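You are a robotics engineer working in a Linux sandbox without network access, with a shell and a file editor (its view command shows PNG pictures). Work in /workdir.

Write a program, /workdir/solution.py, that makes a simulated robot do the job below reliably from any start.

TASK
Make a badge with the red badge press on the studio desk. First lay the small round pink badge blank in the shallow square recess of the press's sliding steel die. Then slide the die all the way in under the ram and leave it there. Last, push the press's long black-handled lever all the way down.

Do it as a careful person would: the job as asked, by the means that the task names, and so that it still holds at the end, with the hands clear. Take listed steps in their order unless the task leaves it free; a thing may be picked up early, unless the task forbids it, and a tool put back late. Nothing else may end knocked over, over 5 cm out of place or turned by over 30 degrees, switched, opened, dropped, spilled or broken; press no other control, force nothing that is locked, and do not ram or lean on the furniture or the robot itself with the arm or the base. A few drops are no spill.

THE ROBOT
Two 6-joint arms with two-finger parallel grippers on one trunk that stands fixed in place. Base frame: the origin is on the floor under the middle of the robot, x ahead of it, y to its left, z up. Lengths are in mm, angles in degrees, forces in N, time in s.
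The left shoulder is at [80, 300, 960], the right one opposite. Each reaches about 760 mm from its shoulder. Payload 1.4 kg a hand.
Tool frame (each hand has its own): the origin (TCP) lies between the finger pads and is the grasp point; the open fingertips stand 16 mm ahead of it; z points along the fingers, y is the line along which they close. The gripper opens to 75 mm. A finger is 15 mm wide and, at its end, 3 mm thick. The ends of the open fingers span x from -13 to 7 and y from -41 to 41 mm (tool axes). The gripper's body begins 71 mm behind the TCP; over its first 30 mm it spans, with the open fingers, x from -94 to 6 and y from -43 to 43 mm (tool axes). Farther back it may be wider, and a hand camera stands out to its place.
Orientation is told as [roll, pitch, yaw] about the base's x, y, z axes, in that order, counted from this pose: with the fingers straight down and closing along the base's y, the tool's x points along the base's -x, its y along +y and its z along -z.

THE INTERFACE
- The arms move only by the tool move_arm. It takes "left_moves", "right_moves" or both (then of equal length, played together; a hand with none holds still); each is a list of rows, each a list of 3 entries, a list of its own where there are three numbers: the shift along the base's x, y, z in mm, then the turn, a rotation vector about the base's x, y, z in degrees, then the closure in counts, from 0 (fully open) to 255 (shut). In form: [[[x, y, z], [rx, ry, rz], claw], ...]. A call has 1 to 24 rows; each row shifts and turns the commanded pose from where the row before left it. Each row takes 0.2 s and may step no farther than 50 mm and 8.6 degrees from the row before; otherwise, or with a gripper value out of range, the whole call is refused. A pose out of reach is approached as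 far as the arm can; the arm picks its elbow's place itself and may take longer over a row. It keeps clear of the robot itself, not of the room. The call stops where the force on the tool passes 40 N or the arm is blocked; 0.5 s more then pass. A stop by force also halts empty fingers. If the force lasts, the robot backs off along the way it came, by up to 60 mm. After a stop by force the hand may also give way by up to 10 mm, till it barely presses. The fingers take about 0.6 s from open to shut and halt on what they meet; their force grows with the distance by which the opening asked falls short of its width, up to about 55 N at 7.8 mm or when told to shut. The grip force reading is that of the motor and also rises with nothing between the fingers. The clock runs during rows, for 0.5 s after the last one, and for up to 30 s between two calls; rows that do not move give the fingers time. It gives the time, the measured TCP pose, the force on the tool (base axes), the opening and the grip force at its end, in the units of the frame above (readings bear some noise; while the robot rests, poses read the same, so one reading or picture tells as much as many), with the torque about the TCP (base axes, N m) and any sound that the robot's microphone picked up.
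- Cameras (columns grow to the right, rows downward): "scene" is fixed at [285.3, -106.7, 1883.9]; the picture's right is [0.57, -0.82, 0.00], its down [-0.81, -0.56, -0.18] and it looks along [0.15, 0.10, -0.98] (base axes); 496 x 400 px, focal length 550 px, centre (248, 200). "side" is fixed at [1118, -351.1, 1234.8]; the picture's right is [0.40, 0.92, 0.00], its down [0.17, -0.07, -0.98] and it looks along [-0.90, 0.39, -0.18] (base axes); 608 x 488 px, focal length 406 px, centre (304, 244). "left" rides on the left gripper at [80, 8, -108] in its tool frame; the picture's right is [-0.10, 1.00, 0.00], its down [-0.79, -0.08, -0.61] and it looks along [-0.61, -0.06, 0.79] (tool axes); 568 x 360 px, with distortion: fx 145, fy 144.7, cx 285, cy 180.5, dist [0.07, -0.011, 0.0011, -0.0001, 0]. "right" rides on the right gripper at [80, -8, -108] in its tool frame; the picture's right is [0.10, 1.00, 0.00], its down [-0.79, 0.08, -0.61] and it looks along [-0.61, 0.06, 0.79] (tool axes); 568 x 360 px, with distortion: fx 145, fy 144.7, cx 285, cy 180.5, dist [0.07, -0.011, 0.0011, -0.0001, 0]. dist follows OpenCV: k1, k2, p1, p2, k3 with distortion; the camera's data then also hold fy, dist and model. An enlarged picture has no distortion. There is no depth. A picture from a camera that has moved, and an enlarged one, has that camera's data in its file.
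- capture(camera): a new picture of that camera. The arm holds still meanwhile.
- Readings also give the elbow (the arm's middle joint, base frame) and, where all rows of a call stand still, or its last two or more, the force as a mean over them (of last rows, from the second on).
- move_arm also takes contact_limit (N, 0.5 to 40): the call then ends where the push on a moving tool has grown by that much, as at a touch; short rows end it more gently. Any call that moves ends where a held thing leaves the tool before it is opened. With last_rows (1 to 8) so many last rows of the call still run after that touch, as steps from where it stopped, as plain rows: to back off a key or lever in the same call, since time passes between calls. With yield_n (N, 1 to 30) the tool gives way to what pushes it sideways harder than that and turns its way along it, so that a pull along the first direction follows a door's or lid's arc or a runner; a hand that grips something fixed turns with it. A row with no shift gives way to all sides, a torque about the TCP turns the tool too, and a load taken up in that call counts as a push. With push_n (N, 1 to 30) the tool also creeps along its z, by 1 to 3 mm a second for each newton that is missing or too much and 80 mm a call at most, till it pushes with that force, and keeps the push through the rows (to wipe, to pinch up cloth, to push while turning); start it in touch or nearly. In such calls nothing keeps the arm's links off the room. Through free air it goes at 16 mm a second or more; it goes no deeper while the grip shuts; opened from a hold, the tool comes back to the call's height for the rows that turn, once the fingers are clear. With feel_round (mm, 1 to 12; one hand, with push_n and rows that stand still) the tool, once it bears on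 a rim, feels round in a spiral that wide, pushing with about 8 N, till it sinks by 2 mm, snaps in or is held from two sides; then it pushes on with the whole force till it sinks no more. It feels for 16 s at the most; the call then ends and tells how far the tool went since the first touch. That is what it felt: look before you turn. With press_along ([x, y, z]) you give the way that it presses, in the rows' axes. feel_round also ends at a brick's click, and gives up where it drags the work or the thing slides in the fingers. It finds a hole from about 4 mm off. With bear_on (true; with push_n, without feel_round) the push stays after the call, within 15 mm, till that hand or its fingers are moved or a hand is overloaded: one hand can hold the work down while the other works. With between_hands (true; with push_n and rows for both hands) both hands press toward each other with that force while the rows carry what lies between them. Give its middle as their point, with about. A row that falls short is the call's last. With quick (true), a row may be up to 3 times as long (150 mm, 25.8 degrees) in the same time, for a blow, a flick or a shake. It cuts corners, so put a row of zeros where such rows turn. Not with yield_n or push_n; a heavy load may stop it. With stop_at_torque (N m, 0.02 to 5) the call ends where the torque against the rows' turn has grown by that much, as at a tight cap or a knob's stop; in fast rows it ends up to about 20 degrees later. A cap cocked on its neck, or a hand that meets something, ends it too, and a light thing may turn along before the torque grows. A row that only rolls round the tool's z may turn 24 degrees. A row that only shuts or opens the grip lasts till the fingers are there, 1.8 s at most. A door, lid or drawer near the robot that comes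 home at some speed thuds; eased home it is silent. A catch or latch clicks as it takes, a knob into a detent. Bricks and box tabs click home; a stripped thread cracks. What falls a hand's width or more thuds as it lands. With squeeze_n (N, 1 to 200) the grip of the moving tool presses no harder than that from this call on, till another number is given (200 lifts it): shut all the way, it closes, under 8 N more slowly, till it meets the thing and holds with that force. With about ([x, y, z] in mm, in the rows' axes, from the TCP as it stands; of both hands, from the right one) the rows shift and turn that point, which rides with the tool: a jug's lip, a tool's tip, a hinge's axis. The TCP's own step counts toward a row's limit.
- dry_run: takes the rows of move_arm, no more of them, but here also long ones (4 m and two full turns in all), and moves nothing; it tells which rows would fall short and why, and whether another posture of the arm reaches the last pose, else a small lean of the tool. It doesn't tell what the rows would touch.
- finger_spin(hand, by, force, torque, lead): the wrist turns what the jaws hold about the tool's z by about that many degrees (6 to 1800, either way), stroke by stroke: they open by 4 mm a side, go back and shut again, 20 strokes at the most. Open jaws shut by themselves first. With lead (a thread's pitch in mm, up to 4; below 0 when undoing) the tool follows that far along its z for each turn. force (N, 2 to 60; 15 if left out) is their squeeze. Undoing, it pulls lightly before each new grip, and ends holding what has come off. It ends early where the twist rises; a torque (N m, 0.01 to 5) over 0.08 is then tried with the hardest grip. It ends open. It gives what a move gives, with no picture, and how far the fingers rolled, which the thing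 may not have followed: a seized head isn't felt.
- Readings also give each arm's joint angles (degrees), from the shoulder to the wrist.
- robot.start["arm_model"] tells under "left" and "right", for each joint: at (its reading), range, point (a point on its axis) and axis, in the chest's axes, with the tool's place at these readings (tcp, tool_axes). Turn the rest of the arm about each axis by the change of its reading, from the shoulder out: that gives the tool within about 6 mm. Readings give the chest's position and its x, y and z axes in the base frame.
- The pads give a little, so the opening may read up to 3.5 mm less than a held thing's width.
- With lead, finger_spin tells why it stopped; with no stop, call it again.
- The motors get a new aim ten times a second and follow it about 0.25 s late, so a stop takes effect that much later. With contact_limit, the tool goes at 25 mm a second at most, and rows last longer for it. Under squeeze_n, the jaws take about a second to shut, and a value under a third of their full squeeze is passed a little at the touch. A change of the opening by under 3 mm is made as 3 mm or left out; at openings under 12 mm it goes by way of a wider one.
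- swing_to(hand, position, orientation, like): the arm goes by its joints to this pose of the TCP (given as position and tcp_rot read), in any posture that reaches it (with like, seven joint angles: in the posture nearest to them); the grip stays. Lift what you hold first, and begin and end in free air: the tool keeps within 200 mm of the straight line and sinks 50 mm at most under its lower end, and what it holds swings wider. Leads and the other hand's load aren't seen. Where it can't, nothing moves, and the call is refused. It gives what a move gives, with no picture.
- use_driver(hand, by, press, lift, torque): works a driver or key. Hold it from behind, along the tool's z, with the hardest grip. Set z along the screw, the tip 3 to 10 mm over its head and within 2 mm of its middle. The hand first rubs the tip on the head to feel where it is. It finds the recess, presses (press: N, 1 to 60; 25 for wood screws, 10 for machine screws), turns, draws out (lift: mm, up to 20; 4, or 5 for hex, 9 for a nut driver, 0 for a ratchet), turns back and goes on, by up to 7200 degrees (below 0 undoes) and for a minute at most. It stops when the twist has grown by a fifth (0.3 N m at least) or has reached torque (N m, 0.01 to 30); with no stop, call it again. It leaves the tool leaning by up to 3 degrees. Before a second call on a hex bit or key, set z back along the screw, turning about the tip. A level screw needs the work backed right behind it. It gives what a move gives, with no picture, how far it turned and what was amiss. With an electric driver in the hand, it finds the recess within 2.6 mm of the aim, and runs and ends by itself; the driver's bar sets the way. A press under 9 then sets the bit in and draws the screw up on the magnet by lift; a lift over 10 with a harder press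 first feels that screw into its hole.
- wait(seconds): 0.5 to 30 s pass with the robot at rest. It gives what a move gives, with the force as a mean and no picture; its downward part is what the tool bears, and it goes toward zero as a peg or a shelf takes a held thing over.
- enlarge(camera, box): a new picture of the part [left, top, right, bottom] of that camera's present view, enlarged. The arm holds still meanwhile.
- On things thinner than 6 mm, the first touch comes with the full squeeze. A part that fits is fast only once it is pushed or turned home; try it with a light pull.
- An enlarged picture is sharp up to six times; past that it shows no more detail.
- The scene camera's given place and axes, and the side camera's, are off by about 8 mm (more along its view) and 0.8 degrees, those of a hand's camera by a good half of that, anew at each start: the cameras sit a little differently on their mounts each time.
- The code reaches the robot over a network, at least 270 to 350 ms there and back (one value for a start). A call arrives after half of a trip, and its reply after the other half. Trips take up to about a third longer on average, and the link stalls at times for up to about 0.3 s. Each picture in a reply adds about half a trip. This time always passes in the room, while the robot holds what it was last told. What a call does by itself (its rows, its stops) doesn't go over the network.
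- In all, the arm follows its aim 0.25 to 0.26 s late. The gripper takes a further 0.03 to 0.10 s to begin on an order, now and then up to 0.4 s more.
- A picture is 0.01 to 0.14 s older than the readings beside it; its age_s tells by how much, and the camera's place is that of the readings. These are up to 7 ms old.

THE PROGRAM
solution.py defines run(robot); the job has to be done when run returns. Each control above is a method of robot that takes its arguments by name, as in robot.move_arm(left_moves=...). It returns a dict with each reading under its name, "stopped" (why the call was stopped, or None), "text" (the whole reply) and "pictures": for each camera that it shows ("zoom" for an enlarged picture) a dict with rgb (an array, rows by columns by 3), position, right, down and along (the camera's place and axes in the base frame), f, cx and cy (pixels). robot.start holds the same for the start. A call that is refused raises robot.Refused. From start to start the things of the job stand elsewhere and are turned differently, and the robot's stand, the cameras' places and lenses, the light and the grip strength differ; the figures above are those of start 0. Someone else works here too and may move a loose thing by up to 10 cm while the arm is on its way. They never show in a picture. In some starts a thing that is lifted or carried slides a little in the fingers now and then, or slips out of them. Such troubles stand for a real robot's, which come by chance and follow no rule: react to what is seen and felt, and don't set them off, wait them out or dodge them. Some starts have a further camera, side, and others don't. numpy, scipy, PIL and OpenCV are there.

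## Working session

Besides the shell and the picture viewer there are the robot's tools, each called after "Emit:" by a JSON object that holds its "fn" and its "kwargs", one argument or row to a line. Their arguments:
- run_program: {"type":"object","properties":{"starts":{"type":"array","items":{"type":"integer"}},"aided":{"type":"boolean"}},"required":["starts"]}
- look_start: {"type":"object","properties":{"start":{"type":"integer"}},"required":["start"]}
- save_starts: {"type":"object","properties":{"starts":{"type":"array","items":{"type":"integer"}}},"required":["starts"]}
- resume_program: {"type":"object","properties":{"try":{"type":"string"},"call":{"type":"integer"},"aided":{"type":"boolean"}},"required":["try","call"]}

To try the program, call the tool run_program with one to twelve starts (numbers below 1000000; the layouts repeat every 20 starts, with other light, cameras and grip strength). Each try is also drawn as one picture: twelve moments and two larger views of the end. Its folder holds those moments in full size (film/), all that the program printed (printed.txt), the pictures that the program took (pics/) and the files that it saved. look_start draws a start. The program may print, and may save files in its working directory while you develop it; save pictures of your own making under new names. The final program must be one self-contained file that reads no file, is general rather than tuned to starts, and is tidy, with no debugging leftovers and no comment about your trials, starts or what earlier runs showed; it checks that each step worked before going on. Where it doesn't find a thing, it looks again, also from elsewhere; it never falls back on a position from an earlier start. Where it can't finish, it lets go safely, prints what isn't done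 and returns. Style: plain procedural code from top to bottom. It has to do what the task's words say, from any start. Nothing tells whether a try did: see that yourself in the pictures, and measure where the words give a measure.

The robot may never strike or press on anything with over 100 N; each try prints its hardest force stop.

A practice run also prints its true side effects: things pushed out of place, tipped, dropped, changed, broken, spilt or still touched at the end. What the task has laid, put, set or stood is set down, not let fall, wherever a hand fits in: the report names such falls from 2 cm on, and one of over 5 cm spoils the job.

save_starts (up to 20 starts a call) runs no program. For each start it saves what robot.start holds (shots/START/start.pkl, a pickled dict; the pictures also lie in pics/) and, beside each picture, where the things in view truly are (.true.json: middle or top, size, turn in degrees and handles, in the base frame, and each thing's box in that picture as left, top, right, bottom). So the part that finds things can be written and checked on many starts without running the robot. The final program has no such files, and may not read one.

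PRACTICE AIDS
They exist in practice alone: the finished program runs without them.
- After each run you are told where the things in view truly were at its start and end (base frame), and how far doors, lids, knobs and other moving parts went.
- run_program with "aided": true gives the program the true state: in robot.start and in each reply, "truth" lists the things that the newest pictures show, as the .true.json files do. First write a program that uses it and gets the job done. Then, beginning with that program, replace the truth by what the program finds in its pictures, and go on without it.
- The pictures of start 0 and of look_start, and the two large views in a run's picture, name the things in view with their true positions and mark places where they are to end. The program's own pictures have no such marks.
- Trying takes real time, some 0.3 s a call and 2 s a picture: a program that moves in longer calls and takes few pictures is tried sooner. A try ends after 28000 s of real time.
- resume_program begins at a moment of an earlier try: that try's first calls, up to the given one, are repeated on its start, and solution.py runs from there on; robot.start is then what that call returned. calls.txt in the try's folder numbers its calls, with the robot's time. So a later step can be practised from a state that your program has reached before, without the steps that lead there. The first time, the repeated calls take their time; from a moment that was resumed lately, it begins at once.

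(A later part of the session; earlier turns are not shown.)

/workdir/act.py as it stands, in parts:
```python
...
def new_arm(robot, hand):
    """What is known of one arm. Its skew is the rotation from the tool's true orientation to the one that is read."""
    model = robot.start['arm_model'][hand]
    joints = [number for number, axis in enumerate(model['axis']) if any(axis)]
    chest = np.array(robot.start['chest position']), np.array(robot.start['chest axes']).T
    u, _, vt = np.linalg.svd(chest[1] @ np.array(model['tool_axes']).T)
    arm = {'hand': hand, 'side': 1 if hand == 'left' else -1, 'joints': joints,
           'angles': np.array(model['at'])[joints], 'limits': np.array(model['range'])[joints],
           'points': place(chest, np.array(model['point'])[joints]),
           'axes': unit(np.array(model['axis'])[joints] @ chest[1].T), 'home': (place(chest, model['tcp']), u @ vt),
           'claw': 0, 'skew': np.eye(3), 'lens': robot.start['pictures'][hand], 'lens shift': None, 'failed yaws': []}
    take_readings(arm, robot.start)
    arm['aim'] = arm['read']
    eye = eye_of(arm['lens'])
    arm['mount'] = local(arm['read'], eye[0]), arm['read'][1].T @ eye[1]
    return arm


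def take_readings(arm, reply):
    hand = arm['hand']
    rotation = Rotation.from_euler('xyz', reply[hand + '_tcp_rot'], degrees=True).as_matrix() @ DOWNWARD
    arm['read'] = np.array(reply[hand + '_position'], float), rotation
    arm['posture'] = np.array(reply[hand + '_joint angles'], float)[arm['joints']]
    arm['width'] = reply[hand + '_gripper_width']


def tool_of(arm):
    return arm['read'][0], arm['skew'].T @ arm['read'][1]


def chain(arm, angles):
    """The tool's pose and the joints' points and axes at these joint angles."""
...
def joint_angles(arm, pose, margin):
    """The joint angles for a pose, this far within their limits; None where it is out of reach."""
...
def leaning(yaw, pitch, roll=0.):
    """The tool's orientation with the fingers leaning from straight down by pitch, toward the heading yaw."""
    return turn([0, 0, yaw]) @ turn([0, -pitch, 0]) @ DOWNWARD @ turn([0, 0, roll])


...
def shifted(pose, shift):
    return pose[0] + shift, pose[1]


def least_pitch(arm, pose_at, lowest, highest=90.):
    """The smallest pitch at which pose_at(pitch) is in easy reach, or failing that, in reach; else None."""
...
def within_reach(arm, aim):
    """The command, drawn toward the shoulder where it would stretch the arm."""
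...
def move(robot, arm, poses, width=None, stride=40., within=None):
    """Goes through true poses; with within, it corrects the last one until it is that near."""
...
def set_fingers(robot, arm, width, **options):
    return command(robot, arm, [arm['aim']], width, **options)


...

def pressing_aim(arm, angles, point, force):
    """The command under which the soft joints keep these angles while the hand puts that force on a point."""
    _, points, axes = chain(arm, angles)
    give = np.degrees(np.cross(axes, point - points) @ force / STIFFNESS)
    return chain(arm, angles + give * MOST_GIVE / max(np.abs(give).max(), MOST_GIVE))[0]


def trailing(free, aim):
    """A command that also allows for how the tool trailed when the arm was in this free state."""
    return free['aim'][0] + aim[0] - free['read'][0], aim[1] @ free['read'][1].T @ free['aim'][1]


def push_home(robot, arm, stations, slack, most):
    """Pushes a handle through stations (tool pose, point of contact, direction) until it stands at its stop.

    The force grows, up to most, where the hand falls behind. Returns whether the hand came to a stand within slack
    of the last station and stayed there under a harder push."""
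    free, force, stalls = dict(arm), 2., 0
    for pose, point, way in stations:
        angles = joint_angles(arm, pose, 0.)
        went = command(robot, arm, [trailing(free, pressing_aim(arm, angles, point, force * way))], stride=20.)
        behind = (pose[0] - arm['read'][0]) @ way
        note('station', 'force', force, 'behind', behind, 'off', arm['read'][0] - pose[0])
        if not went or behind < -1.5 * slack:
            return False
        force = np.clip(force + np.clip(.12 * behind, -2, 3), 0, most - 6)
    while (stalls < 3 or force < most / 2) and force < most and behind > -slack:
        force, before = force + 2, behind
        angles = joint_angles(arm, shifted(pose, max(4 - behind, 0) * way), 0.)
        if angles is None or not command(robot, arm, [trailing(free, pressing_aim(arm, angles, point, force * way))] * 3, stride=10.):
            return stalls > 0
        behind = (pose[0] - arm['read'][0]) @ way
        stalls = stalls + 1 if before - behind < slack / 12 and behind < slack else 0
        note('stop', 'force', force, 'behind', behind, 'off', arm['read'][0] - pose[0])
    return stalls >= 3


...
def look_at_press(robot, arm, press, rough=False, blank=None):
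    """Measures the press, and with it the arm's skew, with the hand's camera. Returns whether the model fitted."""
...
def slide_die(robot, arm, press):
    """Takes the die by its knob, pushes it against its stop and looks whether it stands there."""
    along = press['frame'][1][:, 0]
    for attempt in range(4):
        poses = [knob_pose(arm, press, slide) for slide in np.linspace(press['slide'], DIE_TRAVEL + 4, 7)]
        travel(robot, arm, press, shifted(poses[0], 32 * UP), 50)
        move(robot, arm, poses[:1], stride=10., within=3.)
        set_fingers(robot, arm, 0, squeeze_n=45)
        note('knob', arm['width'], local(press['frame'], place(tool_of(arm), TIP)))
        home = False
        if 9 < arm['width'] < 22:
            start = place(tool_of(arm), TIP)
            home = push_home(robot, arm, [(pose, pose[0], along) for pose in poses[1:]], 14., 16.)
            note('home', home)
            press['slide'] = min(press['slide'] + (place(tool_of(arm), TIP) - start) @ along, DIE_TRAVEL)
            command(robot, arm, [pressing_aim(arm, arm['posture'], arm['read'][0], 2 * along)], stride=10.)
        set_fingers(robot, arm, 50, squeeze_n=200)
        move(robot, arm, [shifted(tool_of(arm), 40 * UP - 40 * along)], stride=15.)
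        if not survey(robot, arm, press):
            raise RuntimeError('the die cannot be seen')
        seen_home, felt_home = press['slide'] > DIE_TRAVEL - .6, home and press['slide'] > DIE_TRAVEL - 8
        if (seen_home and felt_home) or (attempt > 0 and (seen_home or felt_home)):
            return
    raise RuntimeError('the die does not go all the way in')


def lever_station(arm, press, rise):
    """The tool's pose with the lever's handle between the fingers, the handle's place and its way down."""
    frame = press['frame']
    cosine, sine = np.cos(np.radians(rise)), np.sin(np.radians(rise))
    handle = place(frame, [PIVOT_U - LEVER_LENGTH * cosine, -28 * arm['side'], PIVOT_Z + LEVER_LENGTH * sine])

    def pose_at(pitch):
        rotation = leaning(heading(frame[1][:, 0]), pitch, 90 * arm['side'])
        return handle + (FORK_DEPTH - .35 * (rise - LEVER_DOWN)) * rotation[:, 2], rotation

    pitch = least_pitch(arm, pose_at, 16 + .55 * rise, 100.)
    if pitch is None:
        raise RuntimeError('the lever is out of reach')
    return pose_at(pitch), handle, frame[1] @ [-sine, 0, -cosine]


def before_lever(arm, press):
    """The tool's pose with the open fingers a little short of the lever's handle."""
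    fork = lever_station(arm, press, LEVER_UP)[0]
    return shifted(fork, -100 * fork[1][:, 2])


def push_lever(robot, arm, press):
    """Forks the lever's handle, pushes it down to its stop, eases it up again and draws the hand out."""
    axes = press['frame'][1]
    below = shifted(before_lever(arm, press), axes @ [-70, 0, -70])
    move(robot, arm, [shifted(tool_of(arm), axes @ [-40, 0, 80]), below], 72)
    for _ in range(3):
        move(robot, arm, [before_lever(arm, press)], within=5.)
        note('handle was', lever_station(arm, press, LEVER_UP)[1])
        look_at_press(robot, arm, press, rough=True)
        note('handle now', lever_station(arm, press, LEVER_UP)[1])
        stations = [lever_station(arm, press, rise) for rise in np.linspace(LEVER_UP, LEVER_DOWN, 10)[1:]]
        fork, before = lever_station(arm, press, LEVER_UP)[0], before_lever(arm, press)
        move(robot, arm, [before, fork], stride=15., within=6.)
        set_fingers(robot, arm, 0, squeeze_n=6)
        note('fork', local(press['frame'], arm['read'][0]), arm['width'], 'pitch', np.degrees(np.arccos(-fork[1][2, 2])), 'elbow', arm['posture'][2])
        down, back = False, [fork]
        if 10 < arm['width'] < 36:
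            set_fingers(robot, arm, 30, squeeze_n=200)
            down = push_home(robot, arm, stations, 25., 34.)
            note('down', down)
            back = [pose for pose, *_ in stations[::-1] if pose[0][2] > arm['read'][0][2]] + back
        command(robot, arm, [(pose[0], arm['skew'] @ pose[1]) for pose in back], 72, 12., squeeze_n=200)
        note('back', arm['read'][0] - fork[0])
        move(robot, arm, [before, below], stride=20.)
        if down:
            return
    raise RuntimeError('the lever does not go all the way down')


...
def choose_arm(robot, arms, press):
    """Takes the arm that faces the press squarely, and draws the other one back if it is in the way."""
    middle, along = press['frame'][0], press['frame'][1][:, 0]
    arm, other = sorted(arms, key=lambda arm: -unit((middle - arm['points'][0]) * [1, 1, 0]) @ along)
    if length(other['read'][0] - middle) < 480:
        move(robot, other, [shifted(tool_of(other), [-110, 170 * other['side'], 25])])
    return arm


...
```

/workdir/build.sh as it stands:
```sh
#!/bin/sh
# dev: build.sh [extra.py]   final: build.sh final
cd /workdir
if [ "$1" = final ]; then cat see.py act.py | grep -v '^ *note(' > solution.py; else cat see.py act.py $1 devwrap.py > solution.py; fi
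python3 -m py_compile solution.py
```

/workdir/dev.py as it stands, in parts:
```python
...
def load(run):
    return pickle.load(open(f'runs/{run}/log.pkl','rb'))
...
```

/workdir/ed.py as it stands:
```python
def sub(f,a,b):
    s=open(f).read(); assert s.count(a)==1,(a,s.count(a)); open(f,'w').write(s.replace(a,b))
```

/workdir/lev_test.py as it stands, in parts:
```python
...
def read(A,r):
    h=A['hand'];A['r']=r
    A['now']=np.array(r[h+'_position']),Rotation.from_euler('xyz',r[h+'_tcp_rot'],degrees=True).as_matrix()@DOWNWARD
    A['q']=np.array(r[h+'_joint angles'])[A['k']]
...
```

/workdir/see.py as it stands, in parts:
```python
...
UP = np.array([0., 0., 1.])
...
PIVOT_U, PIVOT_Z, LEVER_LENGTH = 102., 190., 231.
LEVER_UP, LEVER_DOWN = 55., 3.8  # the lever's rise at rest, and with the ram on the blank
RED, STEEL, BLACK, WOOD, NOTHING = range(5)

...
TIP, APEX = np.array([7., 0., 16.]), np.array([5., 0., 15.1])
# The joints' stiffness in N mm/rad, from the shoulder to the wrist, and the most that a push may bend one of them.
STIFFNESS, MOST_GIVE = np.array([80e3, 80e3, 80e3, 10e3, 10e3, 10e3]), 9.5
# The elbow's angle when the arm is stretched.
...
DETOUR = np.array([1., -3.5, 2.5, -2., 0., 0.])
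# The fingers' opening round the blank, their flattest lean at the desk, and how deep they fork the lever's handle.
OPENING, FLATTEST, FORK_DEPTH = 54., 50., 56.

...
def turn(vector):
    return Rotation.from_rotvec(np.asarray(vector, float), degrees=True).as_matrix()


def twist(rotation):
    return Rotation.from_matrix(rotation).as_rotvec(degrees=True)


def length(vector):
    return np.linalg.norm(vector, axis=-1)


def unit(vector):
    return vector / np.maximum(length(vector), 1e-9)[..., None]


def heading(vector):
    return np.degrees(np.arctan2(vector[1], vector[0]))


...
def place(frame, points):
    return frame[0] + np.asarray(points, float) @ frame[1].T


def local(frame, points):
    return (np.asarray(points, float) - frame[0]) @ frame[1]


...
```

```bash
cd /workdir && cat > t47.py <<'E'
import pickle,numpy as np,itertools
exec(open('see.py').read()+open('act.py').read())
def note(*a):pass
np.set_printoptions(precision=1,suppress=True,linewidth=170)
class Rb: pass
rb=Rb(); rb.start=pickle.load(open('shots/0/start.pkl','rb'))
L,R=new_arm(rb,'left'),new_arm(rb,'right')
LAY={'far':(629,-134,-45),'4':(594,-170,-45),'8':(559,-205,-45),'0':(559,-134,-45),'7':(523,-170,-45),'1':(523,-99,-45),'near':(440,300,0)}
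def fr(k): x,y,h=LAY[k]; return np.array([x,y,745.]),turn([0,0,h])
def hd(f,rise,v,r=231): return place(f,[PIVOT_U-r*np.cos(np.radians(rise)),v,PIVOT_Z+r*np.sin(np.radians(rise))])
def lp(arm,pose_at,lo,hi=100):
    for m in (8,6,4):
        for p in np.arange(lo,hi+.1,2.):
            if joint_angles(arm,pose_at(p),m) is not None: return f'{p:.0f}/{m}'
    return '--'
if __name__=='__main__':
  for name,v,roll,splay,depth in [('now',-28,90,0,(38,56)),('mir',30,-90,0,(38,56)),('mir12',33,-90,0,(12,12)),('mir12 s10',33,-90,10,(12,12)),('mir12 s-10',33,-90,-10,(12,12)),('out12 s10',36,90,10,(12,12)),('out12 s0',36,90,0,(12,12))]:
    row=[]
    for k in LAY:
        f=fr(k); o=[]
        for rise,d in ((55,depth[0]),(30,np.mean(depth)),(3.8,depth[1])):
            def pose_at(p):
                r=f[1]@turn([0,-p,0])@turn([-splay,0,0])@leaning(0,0,roll); return hd(f,rise,v)+d*r[:,2],r
            o.append(lp(L,pose_at,16+.55*rise))
        row.append(k+' '+' '.join(o))
    print(name,' | '.join(row))
  for tilt in (0,20,30):
    row=[]
    for k in LAY:
        f=fr(k); o=[]
        for rise in (55,3.8):
            def pose_at(p):
                r=f[1]@turn([0,tilt-(rise-3.8),0])@leaning(90,p); return hd(f,rise,-36)+12*r[:,2],r
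            o.append(lp(R,pose_at,10))
        row.append(k+' '+' '.join(o))
    print('right end tilt',tilt,' | '.join(row))
  row=[]
  for k in LAY:
    f=fr(k)
    def pose_at(p):
        r=f[1]@leaning(90,p,-90); return hd(f,3.8,0,150)+12*r[:,2],r
    def pose2(p):
        r=f[1]@leaning(90,p,90); return hd(f,3.8,0,150)+12*r[:,2],r
    row.append(k+' '+lp(R,pose_at,10)+' '+lp(R,pose2,10))
  print('rod',' | '.join(row), (leaning(90,0,-90))[:,0])
E
python3 t47.py
```

```text
now far 84/8 50/8 30/8 | 4 84/8 50/8 30/8 | 8 86/8 52/8 32/8 | 0 66/8 36/8 18/8 | 7 66/8 38/8 18/8 | 1 52/8 32/8 18/8 | near 46/8 32/8 18/8
mir far 96/6 58/8 38/8 | 4 92/8 54/8 34/8 | 8 86/8 50/8 32/8 | 0 70/8 40/8 20/8 | 7 66/8 38/8 18/8 | 1 56/8 32/8 18/8 | near 46/8 32/8 18/8
mir12 far 84/8 54/8 36/8 | 4 80/8 50/8 32/8 | 8 76/8 48/8 30/8 | 0 64/8 40/8 20/8 | 7 62/8 36/8 18/8 | 1 54/8 32/8 18/8 | near 46/8 32/8 18/8
mir12 s10 far 90/6 58/8 40/8 | 4 86/8 54/8 34/8 | 8 82/8 50/8 32/8 | 0 68/8 42/8 24/8 | 7 66/8 38/8 20/8 | 1 58/8 32/8 18/8 | near 46/8 32/8 18/8
mir12 s-10 far 80/8 50/8 32/8 | 4 76/8 48/8 30/8 | 8 74/8 46/8 28/8 | 0 62/8 36/8 18/8 | 7 60/8 36/8 18/8 | 1 52/8 32/8 18/8 | near 46/8 32/8 18/8
out12 s10 far 78/8 50/8 32/8 | 4 74/8 48/8 30/8 | 8 74/8 46/8 28/8 | 0 62/8 36/8 18/8 | 7 60/8 36/8 18/8 | 1 52/8 32/8 18/8 | near 46/8 32/8 18/8
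out12 s0 far 76/8 48/8 30/8 | 4 74/8 46/8 28/8 | 8 74/8 46/8 28/8 | 0 62/8 36/8 18/8 | 7 60/8 36/8 18/8 | 1 50/8 32/8 18/8 | near 46/8 32/8 18/8
right end tilt 0 far 30/8 24/8 | 4 20/8 12/8 | 8 10/8 10/8 | 0 18/8 10/8 | 7 10/8 10/8 | 1 18/8 10/8 | near 64/8 50/8
right end tilt 20 far 44/8 30/8 | 4 34/8 18/8 | 8 24/8 12/8 | 0 32/8 14/8 | 7 20/8 10/8 | 1 30/8 10/8 | near 78/8 56/8
right end tilt 30 far 50/8 32/8 | 4 42/8 22/8 | 8 32/8 16/8 | 0 36/8 16/8 | 7 26/8 12/8 | 1 34/8 12/8 | near 84/8 58/8
rod far 36/8 34/8 | 4 50/8 24/8 | 8 58/8 12/8 | 0 10/8 16/8 | 7 10/8 10/8 | 1 10/8 10/8 | near 54/8 80/8 [ 1. -0.  0.]
```

```bash
cd /workdir && cat > t48.py <<'E'
exec(open('t47.py').read().split("if __name__")[0])
for k_ in (.4,.6,.8,1.):
  for tilt in (20,26):
    row=[]
    for k in LAY:
        f=fr(k); o=[]
        for rise in (55,30,3.8):
            def pose_at(p):
                r=f[1]@turn([0,tilt-k_*(rise-3.8),0])@leaning(90,p); return hd(f,rise,-36)+12*r[:,2],r
            o.append(lp(R,pose_at,30,110))
        row.append(k+' '+' '.join(o))
    print(k_,tilt,' | '.join(row))
f=fr('near')
for p in (46,56,66,76,86):
    r=f[1]@leaning(0,p,-90); P=hd(f,55,36)+12*r[:,2]
    for back in (0,70,100):
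        a=joint_angles(L,(P-back*r[:,2],r),4)
        print(p,back,a, None if a is None else chain(L,a)[1][2])
E
python3 t48.py; ls shots/2/pics
```

```text
0.4 20 far 60/8 42/8 30/8 | 4 52/8 34/8 30/8 | 8 44/8 30/8 30/8 | 0 46/8 30/8 30/8 | 7 38/8 30/8 30/8 | 1 42/8 30/8 30/8 | near 88/8 68/8 56/8
0.4 26 far 62/8 44/8 30/8 | 4 54/8 36/8 30/8 | 8 48/8 30/8 30/8 | 0 48/8 30/8 30/8 | 7 40/8 30/8 30/8 | 1 42/8 30/8 30/8 | near 90/8 70/8 58/8
0.6 20 far 56/8 42/8 30/8 | 4 48/8 32/8 30/8 | 8 38/8 30/8 30/8 | 0 42/8 30/8 30/8 | 7 34/8 30/8 30/8 | 1 38/8 30/8 30/8 | near 86/8 68/8 56/8
0.6 26 far 58/8 44/8 30/8 | 4 50/8 34/8 30/8 | 8 42/8 30/8 30/8 | 0 44/8 30/8 30/8 | 7 36/8 30/8 30/8 | 1 40/8 30/8 30/8 | near 88/8 70/8 58/8
0.8 20 far 50/8 40/8 30/8 | 4 42/8 30/8 30/8 | 8 32/8 30/8 30/8 | 0 36/8 30/8 30/8 | 7 30/8 30/8 30/8 | 1 34/8 30/8 30/8 | near 84/8 66/8 56/8
0.8 26 far 54/8 42/8 30/8 | 4 44/8 32/8 30/8 | 8 36/8 30/8 30/8 | 0 40/8 30/8 30/8 | 7 30/8 30/8 30/8 | 1 36/8 30/8 30/8 | near 86/8 68/8 58/8
1.0 20 far 44/8 38/8 30/8 | 4 34/8 30/8 30/8 | 8 30/8 30/8 30/8 | 0 32/8 30/8 30/8 | 7 30/8 30/8 30/8 | 1 30/8 30/8 30/8 | near 78/8 64/8 56/8
1.0 26 far 48/8 40/8 30/8 | 4 38/8 30/8 30/8 | 8 30/8 30/8 30/8 | 0 34/8 30/8 30/8 | 7 30/8 30/8 30/8 | 1 32/8 30/8 30/8 | near 82/8 66/8 58/8
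46 0 [-18.6 -13.8 102.   47.4  76.7  76.9] [  19.1  286.1 1216.3]
46 70 [-23.1 -19.   93.4  62.1  73.6  73.5] [  -0.9  273.9 1209.5]
46 100 [-25.7 -20.1  88.2  68.9  71.8  71.5] [  -3.6  269.2 1207.9]
56 0 [-19.9 -20.5 113.7  32.5  73.6  78.6] [  -8.1  275.2 1207.3]
56 70 [-26.1 -28.8 108.6  47.2  68.6  74.7] [ -36.4  252.6 1191.2]
56 100 [-30.  -31.2 105.   54.1  65.5  72.1] [ -41.   241.4 1185.8]
66 0 [-21.  -25.8 124.7  16.6  70.8  81.1] [ -28.5  265.8 1197.7]
66 70 [-29.  -37.4 122.8  31.5  63.7  77.2] [ -62.6  231.8 1169.8]
66 100 [-34.4 -41.  120.5  38.9  58.9  74.4] [ -66.4  213.3 1159.2]
76 0 [-21.9 -29.1 135.1  -1.   68.8  84.5] [ -40.5  259.5 1190.7]
76 70 [-31.3 -44.2 136.5  13.9  59.7  81.6] [ -80.1  214.6 1149.3]
76 100 [-38.  -49.5 135.6  21.4  53.3  79.3] [ -82.4  188.7 1131.6]
86 0 [-22.3 -29.4 144.5 -20.7  67.8  88.4] [ -41.6  258.2 1189.9]
86 70 [-32.5 -48.2 149.7  -6.8  57.6  87.5] [ -88.9  204.8 1136.1]
86 100 [-39.9 -55.6 150.3   0.5  50.2  86.7] [ -91.7  172.8 1109. ]
000_left.json
000_left.png
000_left.true.json
000_right.json
000_right.png
000_right.true.json
000_scene.json
000_scene.png
000_scene.true.json
000_side.json
000_side.png
000_side.true.json
```

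View /workdir/runs/052_start302/film.png

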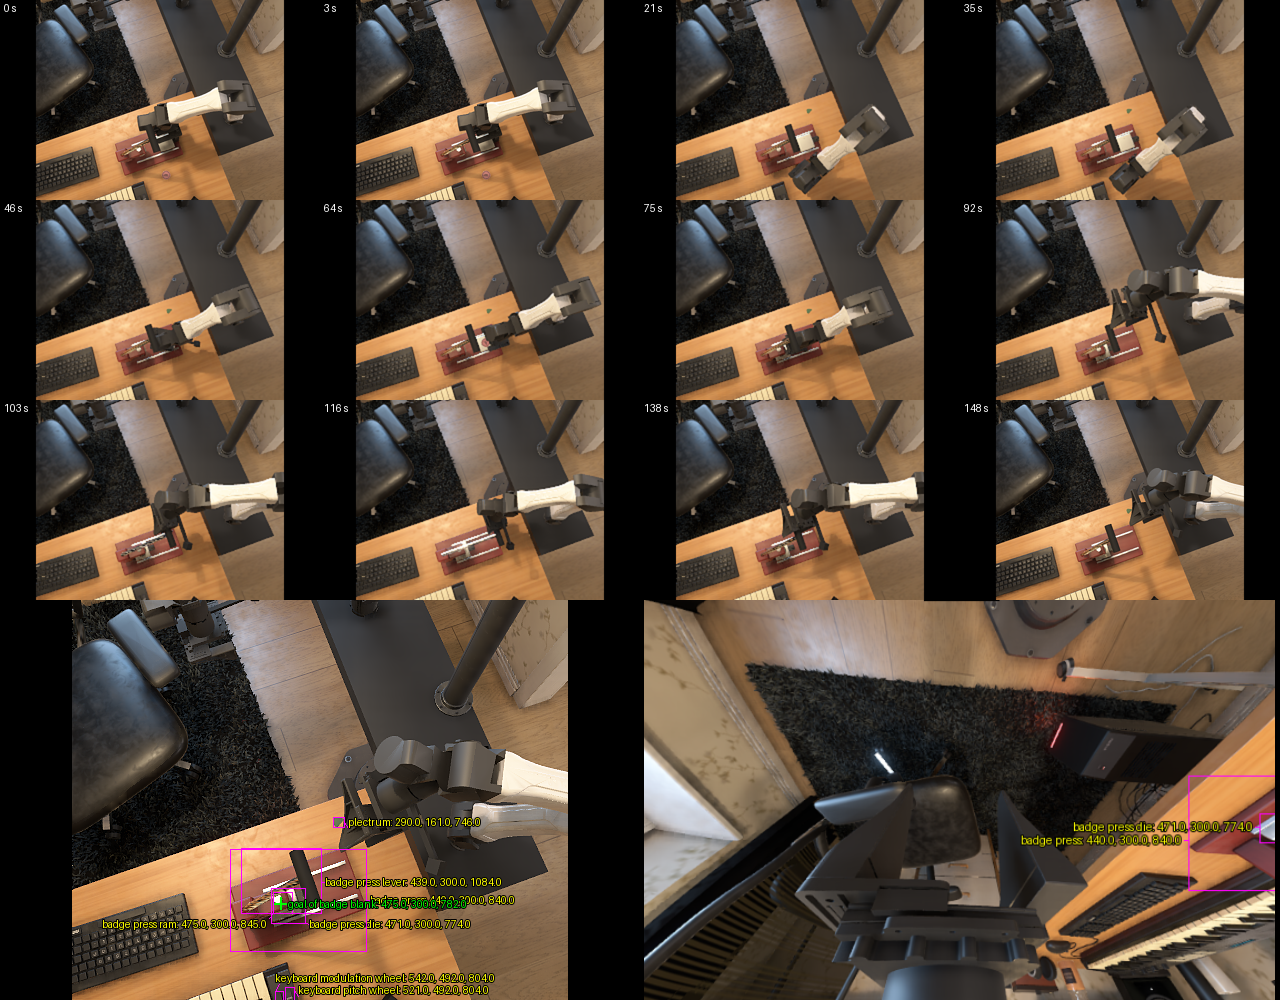

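```bash
cd /workdir && cp act_v5.py act_v5b.py; cp act.py act_v6.py; cp see.py see_v6.py; python3 - <<'E'
import re
from ed import sub
s=open('act.py').read()
def cut(name,new):
    global s
    m=re.search(r'^def '+name+r'\(.*?(?=^def |^# -----)',s,re.S|re.M)
    s=s[:m.start()]+(new.strip('\n')+'\n\n\n' if new else '')+s[m.end():]
cut('command','''
def play(robot, arms, steps, stride=40., **options):
    """Takes the arms' commands together through steps of poses, as they are read. Returns whether they went on to the end."""
    rows = [[] for _ in arms]
    for aims in steps:
        aims = [within_reach(arm, aim) for arm, aim in zip(arms, aims)]
        changes = [(aim[0] - arm['aim'][0], twist(aim[1] @ arm['aim'][1].T)) for arm, aim in zip(arms, aims)]
        count = int(max(max(length(shift) / stride, length(spin) / 7) for shift, spin in changes)) + 1
        for arm, aim, (shift, spin), own in zip(arms, aims, changes, rows):
            own += [[(shift / count).tolist(), (spin / count).tolist(), arm['claw']]] * count
            arm['aim'] = aim
    for first in range(0, len(rows[0]), 24):
        reply = robot.move_arm(**{arm['hand'] + '_moves': own[first:first + 24] for arm, own in zip(arms, rows)}, **options)
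        for arm in arms:
            take_readings(arm, reply)
            if reply['stopped']:
                arm['aim'] = arm['read']
        if reply['stopped']:
            return False
    return True


def command(robot, arm, aims, width=None, stride=40., **options):
    if width is not None:
        arm['claw'] = int(np.clip(round((75 - width) * 3.4), 0, 255))
    return play(robot, [arm], [[aim] for aim in aims], stride, **options)
''')
cut('trailing','')
cut('pressing_aim','''
def book_trail(arm):
    """Books how the tool trails its command while it bears no load."""
    arm['trail'] = arm['aim'][0] - arm['read'][0], arm['read'][1].T @ arm['aim'][1]


def pressing_aim(arm, angles, point, force):
    """The command under which the soft joints keep these angles while the hand puts that force on a point."""
    tool, points, axes = chain(arm, angles)
    give = np.degrees(np.cross(axes, point - points) @ force / STIFFNESS)
    lag = length(np.radians(give) @ np.cross(axes, tool[0] - points))
    return place_pose(chain(arm, angles + give / max(np.abs(give).max() / MOST_GIVE, lag / MOST_LAG, 1))[0], arm['trail'])
'''.replace("return place_pose(chain(arm, angles + give / max(np.abs(give).max() / MOST_GIVE, lag / MOST_LAG, 1))[0], arm['trail'])",
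"bent = chain(arm, angles + give / max(np.abs(give).max() / MOST_GIVE, lag / MOST_LAG, 1))[0]\n    return bent[0] + arm['trail'][0], bent[1] @ arm['trail'][1]"))
cut('push_home','''
def push_toward(robot, arms, stations, force, stride, rests=0):
    """Pushes each arm toward its station (tool pose, point of contact, way, thrust per newton along that way).

    Returns how far each hand stays behind its station; None if the arms were stopped or cannot reach it."""
    postures = [joint_angles(arm, station[0], 0.) for arm, station in zip(arms, stations)]
    if any(angles is None for angles in postures):
        return None
    aims = [pressing_aim(arm, angles, point, force * thrust)
            for arm, angles, (_, point, _, thrust) in zip(arms, postures, stations)]
    if not play(robot, arms, [aims] * (1 + rests), stride):
        return None
    return np.array([(pose[0] - arm['read'][0]) @ way for arm, (pose, _, way, _) in zip(arms, stations)])


def push_home(robot, arms, track, slack, most):
    """Pushes a handle along a track, which has a station for each arm at each step, until it stands at its stop.

    The force grows, up to most, where the hands fall behind. Returns whether they came to a stand within slack
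    of the last step and stayed there under a harder push."""
    force, stalls = 2., 0
    for arm in arms:
        book_trail(arm)
    for stations in track:
        behind = push_toward(robot, arms, stations, force, 20.)
        note('station', 'force', force, 'behind', behind, *[arm['read'][0] - station[0][0] for arm, station in zip(arms, stations)])
        if behind is None or behind.mean() < -1.5 * slack:
            return False
        force = np.clip(force + np.clip(.12 * behind.mean(), -2, 3), 0, most - 6)
    while (stalls < 3 or force < most / 2) and force < most and behind.mean() > -slack:
        force, before, leads = force + 2, behind.mean(), np.maximum(4 - behind, 0)
        ahead = [(shifted(pose, lead * way), point, way, thrust) for lead, (pose, point, way, thrust) in zip(leads, stations)]
        behind = push_toward(robot, arms, ahead, force, 10., rests=2)
        if behind is None:
            return stalls > 0
        behind -= leads
        stalls = stalls + 1 if before - behind.mean() < slack / 12 and behind.mean() < slack else 0
        note('stop', 'force', force, 'behind', behind, *[arm['read'][0] - station[0][0] for arm, station in zip(arms, stations)])
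    return stalls >= 3
''')
cut('lever_station','''
def lever_station(arm, press, rise):
    """The station of a hand on its end of the lever's handle; None if it is out of reach.

    The leading hand comes from the front; the other one comes from the side and leans away from it, toward the pivot.
    The thrust leans toward the line from the wrist to the handle, which spares the wrist's weak joints."""
    frame, side, swing = press['frame'], arm['side'], .6 * (rise - LEVER_DOWN)
    cosine, sine = np.cos(np.radians(rise)), np.sin(np.radians(rise))
    handle = place(frame, [PIVOT_U - LEVER_LENGTH * cosine, 36 * side, PIVOT_Z + LEVER_LENGTH * sine])

    def pose_at(pitch):
        own = leaning(0, pitch, -90 * side) if arm['leads'] else turn([0, 24 - swing, 0]) @ leaning(-90 * side, pitch)
        return handle + GRIP_DEPTH * frame[1] @ own[:, 2], frame[1] @ own

    pitch = least_pitch(arm, pose_at, 36 + swing if arm['leads'] else 42., 100.)
    if pitch is None:
        return None
    pose, way = pose_at(pitch), frame[1] @ [-sine, 0, -cosine]
    line = unit(handle - place(pose, WRIST))
    return pose, handle, way, way + (line @ way) * (line - (line @ way) * way)


def lever_track(arm, press):
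    """An arm's stations from the lever's rest to its lowest place; None if one of them is out of reach."""
    stations = [lever_station(arm, press, rise) for rise in np.linspace(LEVER_UP, LEVER_DOWN, 10)]
    return None if any(station is None for station in stations) else stations
''')
cut('before_lever','''
def way_to_handle(arm, press, grip):
    """The poses on the way to a grip on the lever's handle: where the hand waits, and just short of the handle."""
    frame, before = press['frame'], shifted(grip, -75 * grip[1][:, 2])
    if arm['leads']:
        return [shifted(before, frame[1] @ [-70, 0, -70]), before]
    point, yaw = place(frame, [-70, 190 * arm['side'], 230]), heading(-arm['side'] * frame[1][:, 1])
    pitch = least_pitch(arm, lambda pitch: (point, leaning(yaw, pitch)), 10.) or 45.
    return [(point, leaning(yaw, pitch)), shifted(before, 25 * arm['side'] * frame[1][:, 1])]


def take_handle(robot, arm, press):
    """Measures the press with the arm's own camera and grips its end of the handle lightly. Returns its track, or None."""
    press, track = dict(press), lever_track(arm, press)
    if track is None:
        return None
    way = way_to_handle(arm, press, track[0][0])
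    move(robot, arm, way if arm['leads'] else way[:1], 70, within=5.)
    note('handle was', track[0][1])
    if look_at_press(robot, arm, press, rough=True):
        track = lever_track(arm, press) or track
    note('handle now', track[0][1], 'skew', twist(arm['skew']))
    way = way_to_handle(arm, press, track[0][0])
    if move(robot, arm, way[1:], within=8.) and move(robot, arm, [track[0][0]], stride=15., within=4.):
        set_fingers(robot, arm, 0, squeeze_n=15)
    note('grip', arm['hand'], local(press['frame'], arm['read'][0]), arm['width'], 'elbow', arm['posture'][2])
    if 12 < arm['width'] < 27:
        return track
    leave_handle(robot, arm, press, track)
    return None


def leave_handle(robot, arm, press, track):
    set_fingers(robot, arm, 70 if arm['leads'] else 50, squeeze_n=200)
    waiting, before = way_to_handle(arm, press, track[0][0])
    move(robot, arm, [before, waiting], stride=20.)


def bear_down(robot, arms, stations):
    """Grips hard and presses the lever harder and harder on its stop. Returns whether the hands felt the full push."""
    play(robot, arms, [[arm['aim'] for arm in arms]] * 3, squeeze_n=200)
    for force in np.arange(14., 35., 2.5):
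        held = [(tool_of(arm), place(tool_of(arm), [0, 0, -GRIP_DEPTH]), *station[2:]) for arm, station in zip(arms, stations)]
        if push_toward(robot, arms, held, force, 10., rests=3) is None:
            return False
        note('bear', force, *[arm['push'] @ stations[0][2] for arm in arms], *[arm['read'][0] - station[0][0] for arm, station in zip(arms, stations)], [arm['width'] for arm in arms])
        if sum(arm['push'] @ stations[0][2] for arm in arms) > FULL_PUSH:
            return True
    return False
''')
cut('push_lever','''
def push_lever(robot, arm, press):
    """Takes the lever's handle with both hands, presses it down on its stop, eases it up again and lets go."""
    other, axes = arm['other'], press['frame'][1]
    move(robot, arm, [shifted(tool_of(arm), axes @ [-60, 0, 80])], 70)
    move(robot, other, [shifted(tool_of(other), 70 * UP)], 70)
    for _ in range(3):
        holds = [(holder, track) for holder in (other, arm) if (track := take_handle(robot, holder, press))]
        arms, steps = [holder for holder, _ in holds], list(zip(*[track for _, track in holds]))
        down = bool(holds) and push_home(robot, arms, steps[1:], 25., 34. / len(arms))
        pressed = down and bear_down(robot, arms, steps[-1])
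        note('down', down, pressed)
        back = [step for step in steps[:0:-1] if step[0][0][0][2] > arms[0]['read'][0][2]] + steps[:1]
        play(robot, arms, [[pressing_aim(holder, joint_angles(holder, station[0], 0.), station[1], 0 * UP)
                            for holder, station in zip(arms, step)] for step in back], 12., squeeze_n=15)
        for holder, track in holds[::-1]:
            note('back', holder['read'][0] - track[0][0][0])
            leave_handle(robot, holder, press, track)
        if pressed:
            return
    raise RuntimeError('the lever does not go all the way down')
''')
open('act.py','w').write(s)
sub('act.py',"    arm['width'] = reply[hand + '_gripper_width']\n","    arm['width'], arm['push'] = reply[hand + '_gripper_width'], -np.array(reply[hand + '_contact_force'])\n")
sub('act.py',"    arm['aim'] = arm['read']\n    aims = [pressing_aim","    book_trail(arm)\n    aims = [pressing_aim")
sub('act.py',"home = push_home(robot, arm, [(pose, pose[0], along) for pose in poses[1:]], 14., 16.)","home = push_home(robot, [arm], [[(pose, pose[0], along, along)] for pose in poses[1:]], 14., 16.)")
sub('act.py',"    if length(other['read'][0] - middle) < 480:","    arm['leads'], other['leads'], arm['other'] = True, False, other\n    if length(other['read'][0] - middle) < 480:")
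sub('see.py',"""# The joints' stiffness in N mm/rad, from the shoulder to the wrist, and the most that a push may bend one of them.
STIFFNESS, MOST_GIVE = np.array([80e3, 80e3, 80e3, 10e3, 10e3, 10e3]), 9.5""","""# In tool axes: where the wrist bends.
WRIST = np.array([-44., 0., -240.])
# The joints' stiffness in N mm/rad, from the shoulder to the wrist.
STIFFNESS = np.array([80e3, 80e3, 80e3, 10e3, 10e3, 10e3])
# The most that a push may bend a joint, and hold the tool back from its command, before the arm counts as blocked.
MOST_GIVE, MOST_LAG = 8.3, 120.""")
sub('see.py',"and how deep they fork the lever's handle.\nOPENING, FLATTEST, FORK_DEPTH = 54., 50., 56.","and how deep they take the lever's handle.\nOPENING, FLATTEST, GRIP_DEPTH = 54., 50., 12.")
sub('see.py',"RED, STEEL, BLACK","FULL_PUSH = 42.  # on the lever's handle, for the ram to crimp the blank\nRED, STEEL, BLACK")
E
cat > x_end.py <<'E'


_push_lever = push_lever
def push_lever(robot, arm, press):
    pickle.dump((len(_LOG) - 1, arm, press), open('state.pkl', 'wb'))
    _push_lever(robot, arm, press)
E
./build.sh x_end.py; python3 -c "import sys; print(sys.version)"; python3 -m pyflakes solution.py 2>&1 | head
```

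```text
3.13.15 (main, Aug  5 2026, 12:25:43) [GCC 15.3.0]
python3.13: No module named pyflakes
```

Emit:
{"fn": "run_program", "kwargs": {
  "starts": [311,322,300],
  "aided": true
}}

```text
start 311: the program ran to its end; ended at 319 s after 177 calls; force stops 0; side effects: none; picture: runs/058_start311/film.png
truly, at the start (base frame, mm): badge blank middle [628.0, 181.0, 747.0], turned 128.0 degrees; badge press die cup top [573.0, -78.0, 782.0], turned -135.0 degrees; badge press die middle [570.0, -75.0, 774.0], slid to 0.0 (shut 0.0, open 115.0); badge press lever middle [628.0, -133.0, 1084.0], turned to -0.0 degrees (shut 0.0, open 55.0); plectrum middle [425.0, -126.0, 746.0], turned -135.0 degrees; badge press ram middle [654.0, -159.0, 845.0], slid to 0.0 (shut 0.0, open 29.0); badge press middle [629.0, -134.0, 840.0], turned -135.0 degrees
truly, at the end (base frame, mm): badge blank middle [654.0, -160.0, 784.0], turned 74.0 degrees; badge press die cup top [654.0, -159.0, 782.0], turned -135.0 degrees; badge press die middle [651.0, -156.0, 774.0], slid to 115.0 (shut 0.0, open 115.0); badge press lever middle [628.0, -133.0, 1084.0], turned to -0.0 degrees (shut 0.0, open 55.0); badge press ram middle [654.0, -159.0, 845.0], slid to 0.0 (shut 0.0, open 29.0); plectrum middle [425.0, -126.0, 746.0], turned -135.0 degrees; badge press middle [629.0, -134.0, 840.0], turned -135.0 degrees; keyboard pitch wheel middle [822.0, -56.0, 804.0], turned to -0.0 degrees (shut -40.0, open 40.0); keyboard modulation wheel middle [837.0, -71.0, 804.0], turned to -0.0 degrees (shut -40.0, open 40.0); c two key middle [855.0, -93.0, 798.0], slid to -0.0 (shut 0.0, open 9.0); d two key middle [867.0, -116.0, 798.0], slid to -0.0 (shut 0.0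, open 9.0); near monitor speaker middle [870.0, 279.0, 960.0], turned -14.0 degrees; c sharp two key middle [886.0, -81.0, 804.0], slid to -0.0 (shut 0.0, open 9.0)
truly, parts that move: badge press die slides from 0 (shut) to 115 (open) mm: 0 at the start, 0 to 115 on the way, 115 at the end; badge press lever turns from 0 (shut) to 55 (open) degrees: -0 at the start, -0 to 51.2 on the way, -0 at the end; badge press ram slides from 0 (shut) to 29 (open) mm: 0 at the start, 0 to 27 on the way, 0 at the end; keyboard pitch wheel turns from -40 (shut) to 40 (open) degrees: -0 at the start, -0 to -0 on the way, -0 at the end; keyboard modulation wheel turns from -40 (shut) to 40 (open) degrees: -0 at the start, -0 to -0 on the way, -0 at the end; c two key slides from 0 (shut) to 9 (open) mm: -0 at the start, -0 to -0 on the way, -0 at the end; d two key slides from 0 (shut) to 9 (open) mm: -0 at the start, -0 to -0 on the way, -0 at the end; c sharp two key slides from 0 (shut) to 9 (open) mm: -0 at the start, -0 to -0 on the way, -0 at the end
Not done: pushing the lever down (the lever does not go all the way down).

start 322: the program ran to its end; ended at 293 s after 171 calls; force stops 0; side effects: none; picture: runs/058_start322/film.png
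truly, at the start (base frame, mm): badge blank middle [405.0, 434.0, 747.0], turned 153.0 degrees; badge press die cup top [360.0, 300.0, 782.0], turned -90.0 degrees; badge press die middle [355.0, 300.0, 774.0], slid to 0.0 (shut 0.0, open 115.0); badge press lever middle [439.0, 300.0, 1084.0], turned to -0.0 degrees (shut 0.0, open 55.0); plectrum middle [290.0, 161.0, 746.0], turned -90.0 degrees; badge press ram middle [475.0, 300.0, 845.0], slid to 0.0 (shut 0.0, open 29.0); badge press middle [440.0, 300.0, 840.0], turned -90.0 degrees; keyboard pitch wheel middle [521.0, 492.0, 804.0], turned to -0.0 degrees (shut -40.0, open 40.0); keyboard modulation wheel middle [542.0, 492.0, 804.0], turned to -0.0 degrees (shut -40.0, open 40.0); c two key middle [570.0, 488.0, 798.0], slid to -0.0 (shut 0.0, open 9.0); d two key middle [595.0, 481.0, 798.0], slid to -0.0 (shut 0.0, open 9.0); c sharp two key middle [584.0, 519.0, 804.0], slid to -0.0 (shut 0.0, open 9.0); e two key middle [620.0, 488.0, 798.0], slid to -0.0 (shut 0.0, open 9.0); d sharp two key middle [607.0, 519.0, 804.0], slid to -0.0 (shut 0.0, open 9.0); f two key middle [641.0, 488.0, 798.0], slid to -0.0 (shut 0.0, open 9.0); g two key middle [666.0, 481.0, 798.0], slid to -0.0 (shut 0.0, open 9.0)
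truly, at the end (base frame, mm): badge blank middle [475.0, 300.0, 784.0], turned 99.0 degrees; badge press die cup top [475.0, 300.0, 782.0], turned -90.0 degrees; badge press die middle [470.0, 300.0, 774.0], slid to 115.0 (shut 0.0, open 115.0); badge press lever middle [439.0, 300.0, 1084.0], turned to -0.0 degrees (shut 0.0, open 55.0); badge press ram middle [475.0, 300.0, 845.0], slid to 0.0 (shut 0.0, open 29.0); plectrum middle [290.0, 161.0, 746.0], turned -90.0 degrees; badge press middle [440.0, 300.0, 840.0], turned -90.0 degrees; keyboard pitch wheel middle [521.0, 492.0, 804.0], turned to -0.0 degrees (shut -40.0, open 40.0); keyboard modulation wheel middle [542.0, 492.0, 804.0], turned to -0.0 degrees (shut -40.0, open 40.0)
truly, parts that move: badge press die slides from 0 (shut) to 115 (open) mm: 0 at the start, 0 to 115 on the way, 115 at the end; badge press lever turns from 0 (shut) to 55 (open) degrees: -0 at the start, -0 to 51.1 on the way, -0 at the end; badge press ram slides from 0 (shut) to 29 (open) mm: 0 at the start, 0 to 27 on the way, 0 at the end; keyboard pitch wheel turns from -40 (shut) to 40 (open) degrees: -0 at the start, -0 to -0 on the way, -0 at the end; keyboard modulation wheel turns from -40 (shut) to 40 (open) degrees: -0 at the start, -0 to -0 on the way, -0 at the end; c two key slides from 0 (shut) to 9 (open) mm: -0 at the start, -0 to -0 on the way, -0 at the end; d two key slides from 0 (shut) to 9 (open) mm: -0 at the start, -0 to -0 on the way, -0 at the end; c sharp two key slides from 0 (shut) to 9 (open) mm: -0 at the start, -0 to -0 on the way, -0 at the end
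Not done: pushing the lever down (the lever does not go all the way down).

start 300: the program ran to its end; ended at 316 s after 181 calls; force stops 0; side effects: none; picture: runs/058_start300/film.png
truly, at the start (base frame, mm): badge blank middle [556.0, 42.0, 747.0], turned 167.0 degrees; badge press die cup top [502.0, -78.0, 782.0], turned -135.0 degrees; badge press die middle [499.0, -75.0, 774.0], slid to 0.0 (shut 0.0, open 115.0); badge press lever middle [558.0, -133.0, 1084.0], turned to -0.0 degrees (shut 0.0, open 55.0); plectrum middle [354.0, -126.0, 746.0], turned -135.0 degrees; badge press ram middle [583.0, -159.0, 845.0], slid to 0.0 (shut 0.0, open 29.0); badge press middle [559.0, -134.0, 840.0], turned -135.0 degrees; near monitor speaker middle [799.0, 279.0, 960.0], turned -14.0 degrees; speaker wedge middle [793.0, 254.0, 781.0], turned -14.0 degrees; keyboard pitch wheel middle [752.0, -56.0, 804.0], turned to -0.0 degrees (shut -40.0, open 40.0); keyboard modulation wheel middle [767.0, -71.0, 804.0], turned to -0.0 degrees (shut -40.0, open 40.0); c two key middle [784.0, -93.0, 798.0], slid to -0.0 (shut 0.0, open 9.0); d two key middle [796.0, -116.0, 798.0], slid to -0.0 (shut 0.0, open 9.0)
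truly, at the end (base frame, mm): badge blank middle [-22557.0, -58761.0, -99998.0], turned 130.0 degrees; badge press die cup top [576.0, -151.0, 782.0], turned -134.0 degrees; badge press die middle [573.0, -148.0, 774.0], slid to 115.0 (shut 0.0, open 115.0); badge press lever middle [550.0, -126.0, 1084.0], turned to -0.0 degrees (shut 0.0, open 55.0); badge press ram middle [576.0, -151.0, 845.0], slid to 0.0 (shut 0.0, open 29.0); plectrum middle [354.0, -126.0, 746.0], turned -135.0 degrees; badge press middle [551.0, -127.0, 840.0], turned -134.0 degrees; keyboard pitch wheel middle [752.0, -56.0, 804.0], turned to -0.0 degrees (shut -40.0, open 40.0); keyboard modulation wheel middle [767.0, -71.0, 804.0], turned to -0.0 degrees (shut -40.0, open 40.0)
truly, parts that move: badge press die slides from 0 (shut) to 115 (open) mm: 0 at the start, 0 to 115 on the way, 115 at the end; badge press lever turns from 0 (shut) to 55 (open) degrees: -0 at the start, -0 to 51.2 on the way, -0 at the end; badge press ram slides from 0 (shut) to 29 (open) mm: 0 at the start, 0 to 27 on the way, 0 at the end; keyboard pitch wheel turns from -40 (shut) to 40 (open) degrees: -0 at the start, -0 to -0 on the way, -0 at the end; keyboard modulation wheel turns from -40 (shut) to 40 (open) degrees: -0 at the start, -0 to -0 on the way, -0 at the end; c two key slides from 0 (shut) to 9 (open) mm: -0 at the start, -0 to -0 on the way, -0 at the end; d two key slides from 0 (shut) to 9 (open) mm: -0 at the start, -0 to -0 on the way, -0 at the end; c sharp two key slides from 0 (shut) to 9 (open) mm: -0 at the start, -0 to -0 on the way, -0 at the end
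Not done: pushing the lever down (the lever does not go all the way down).
```

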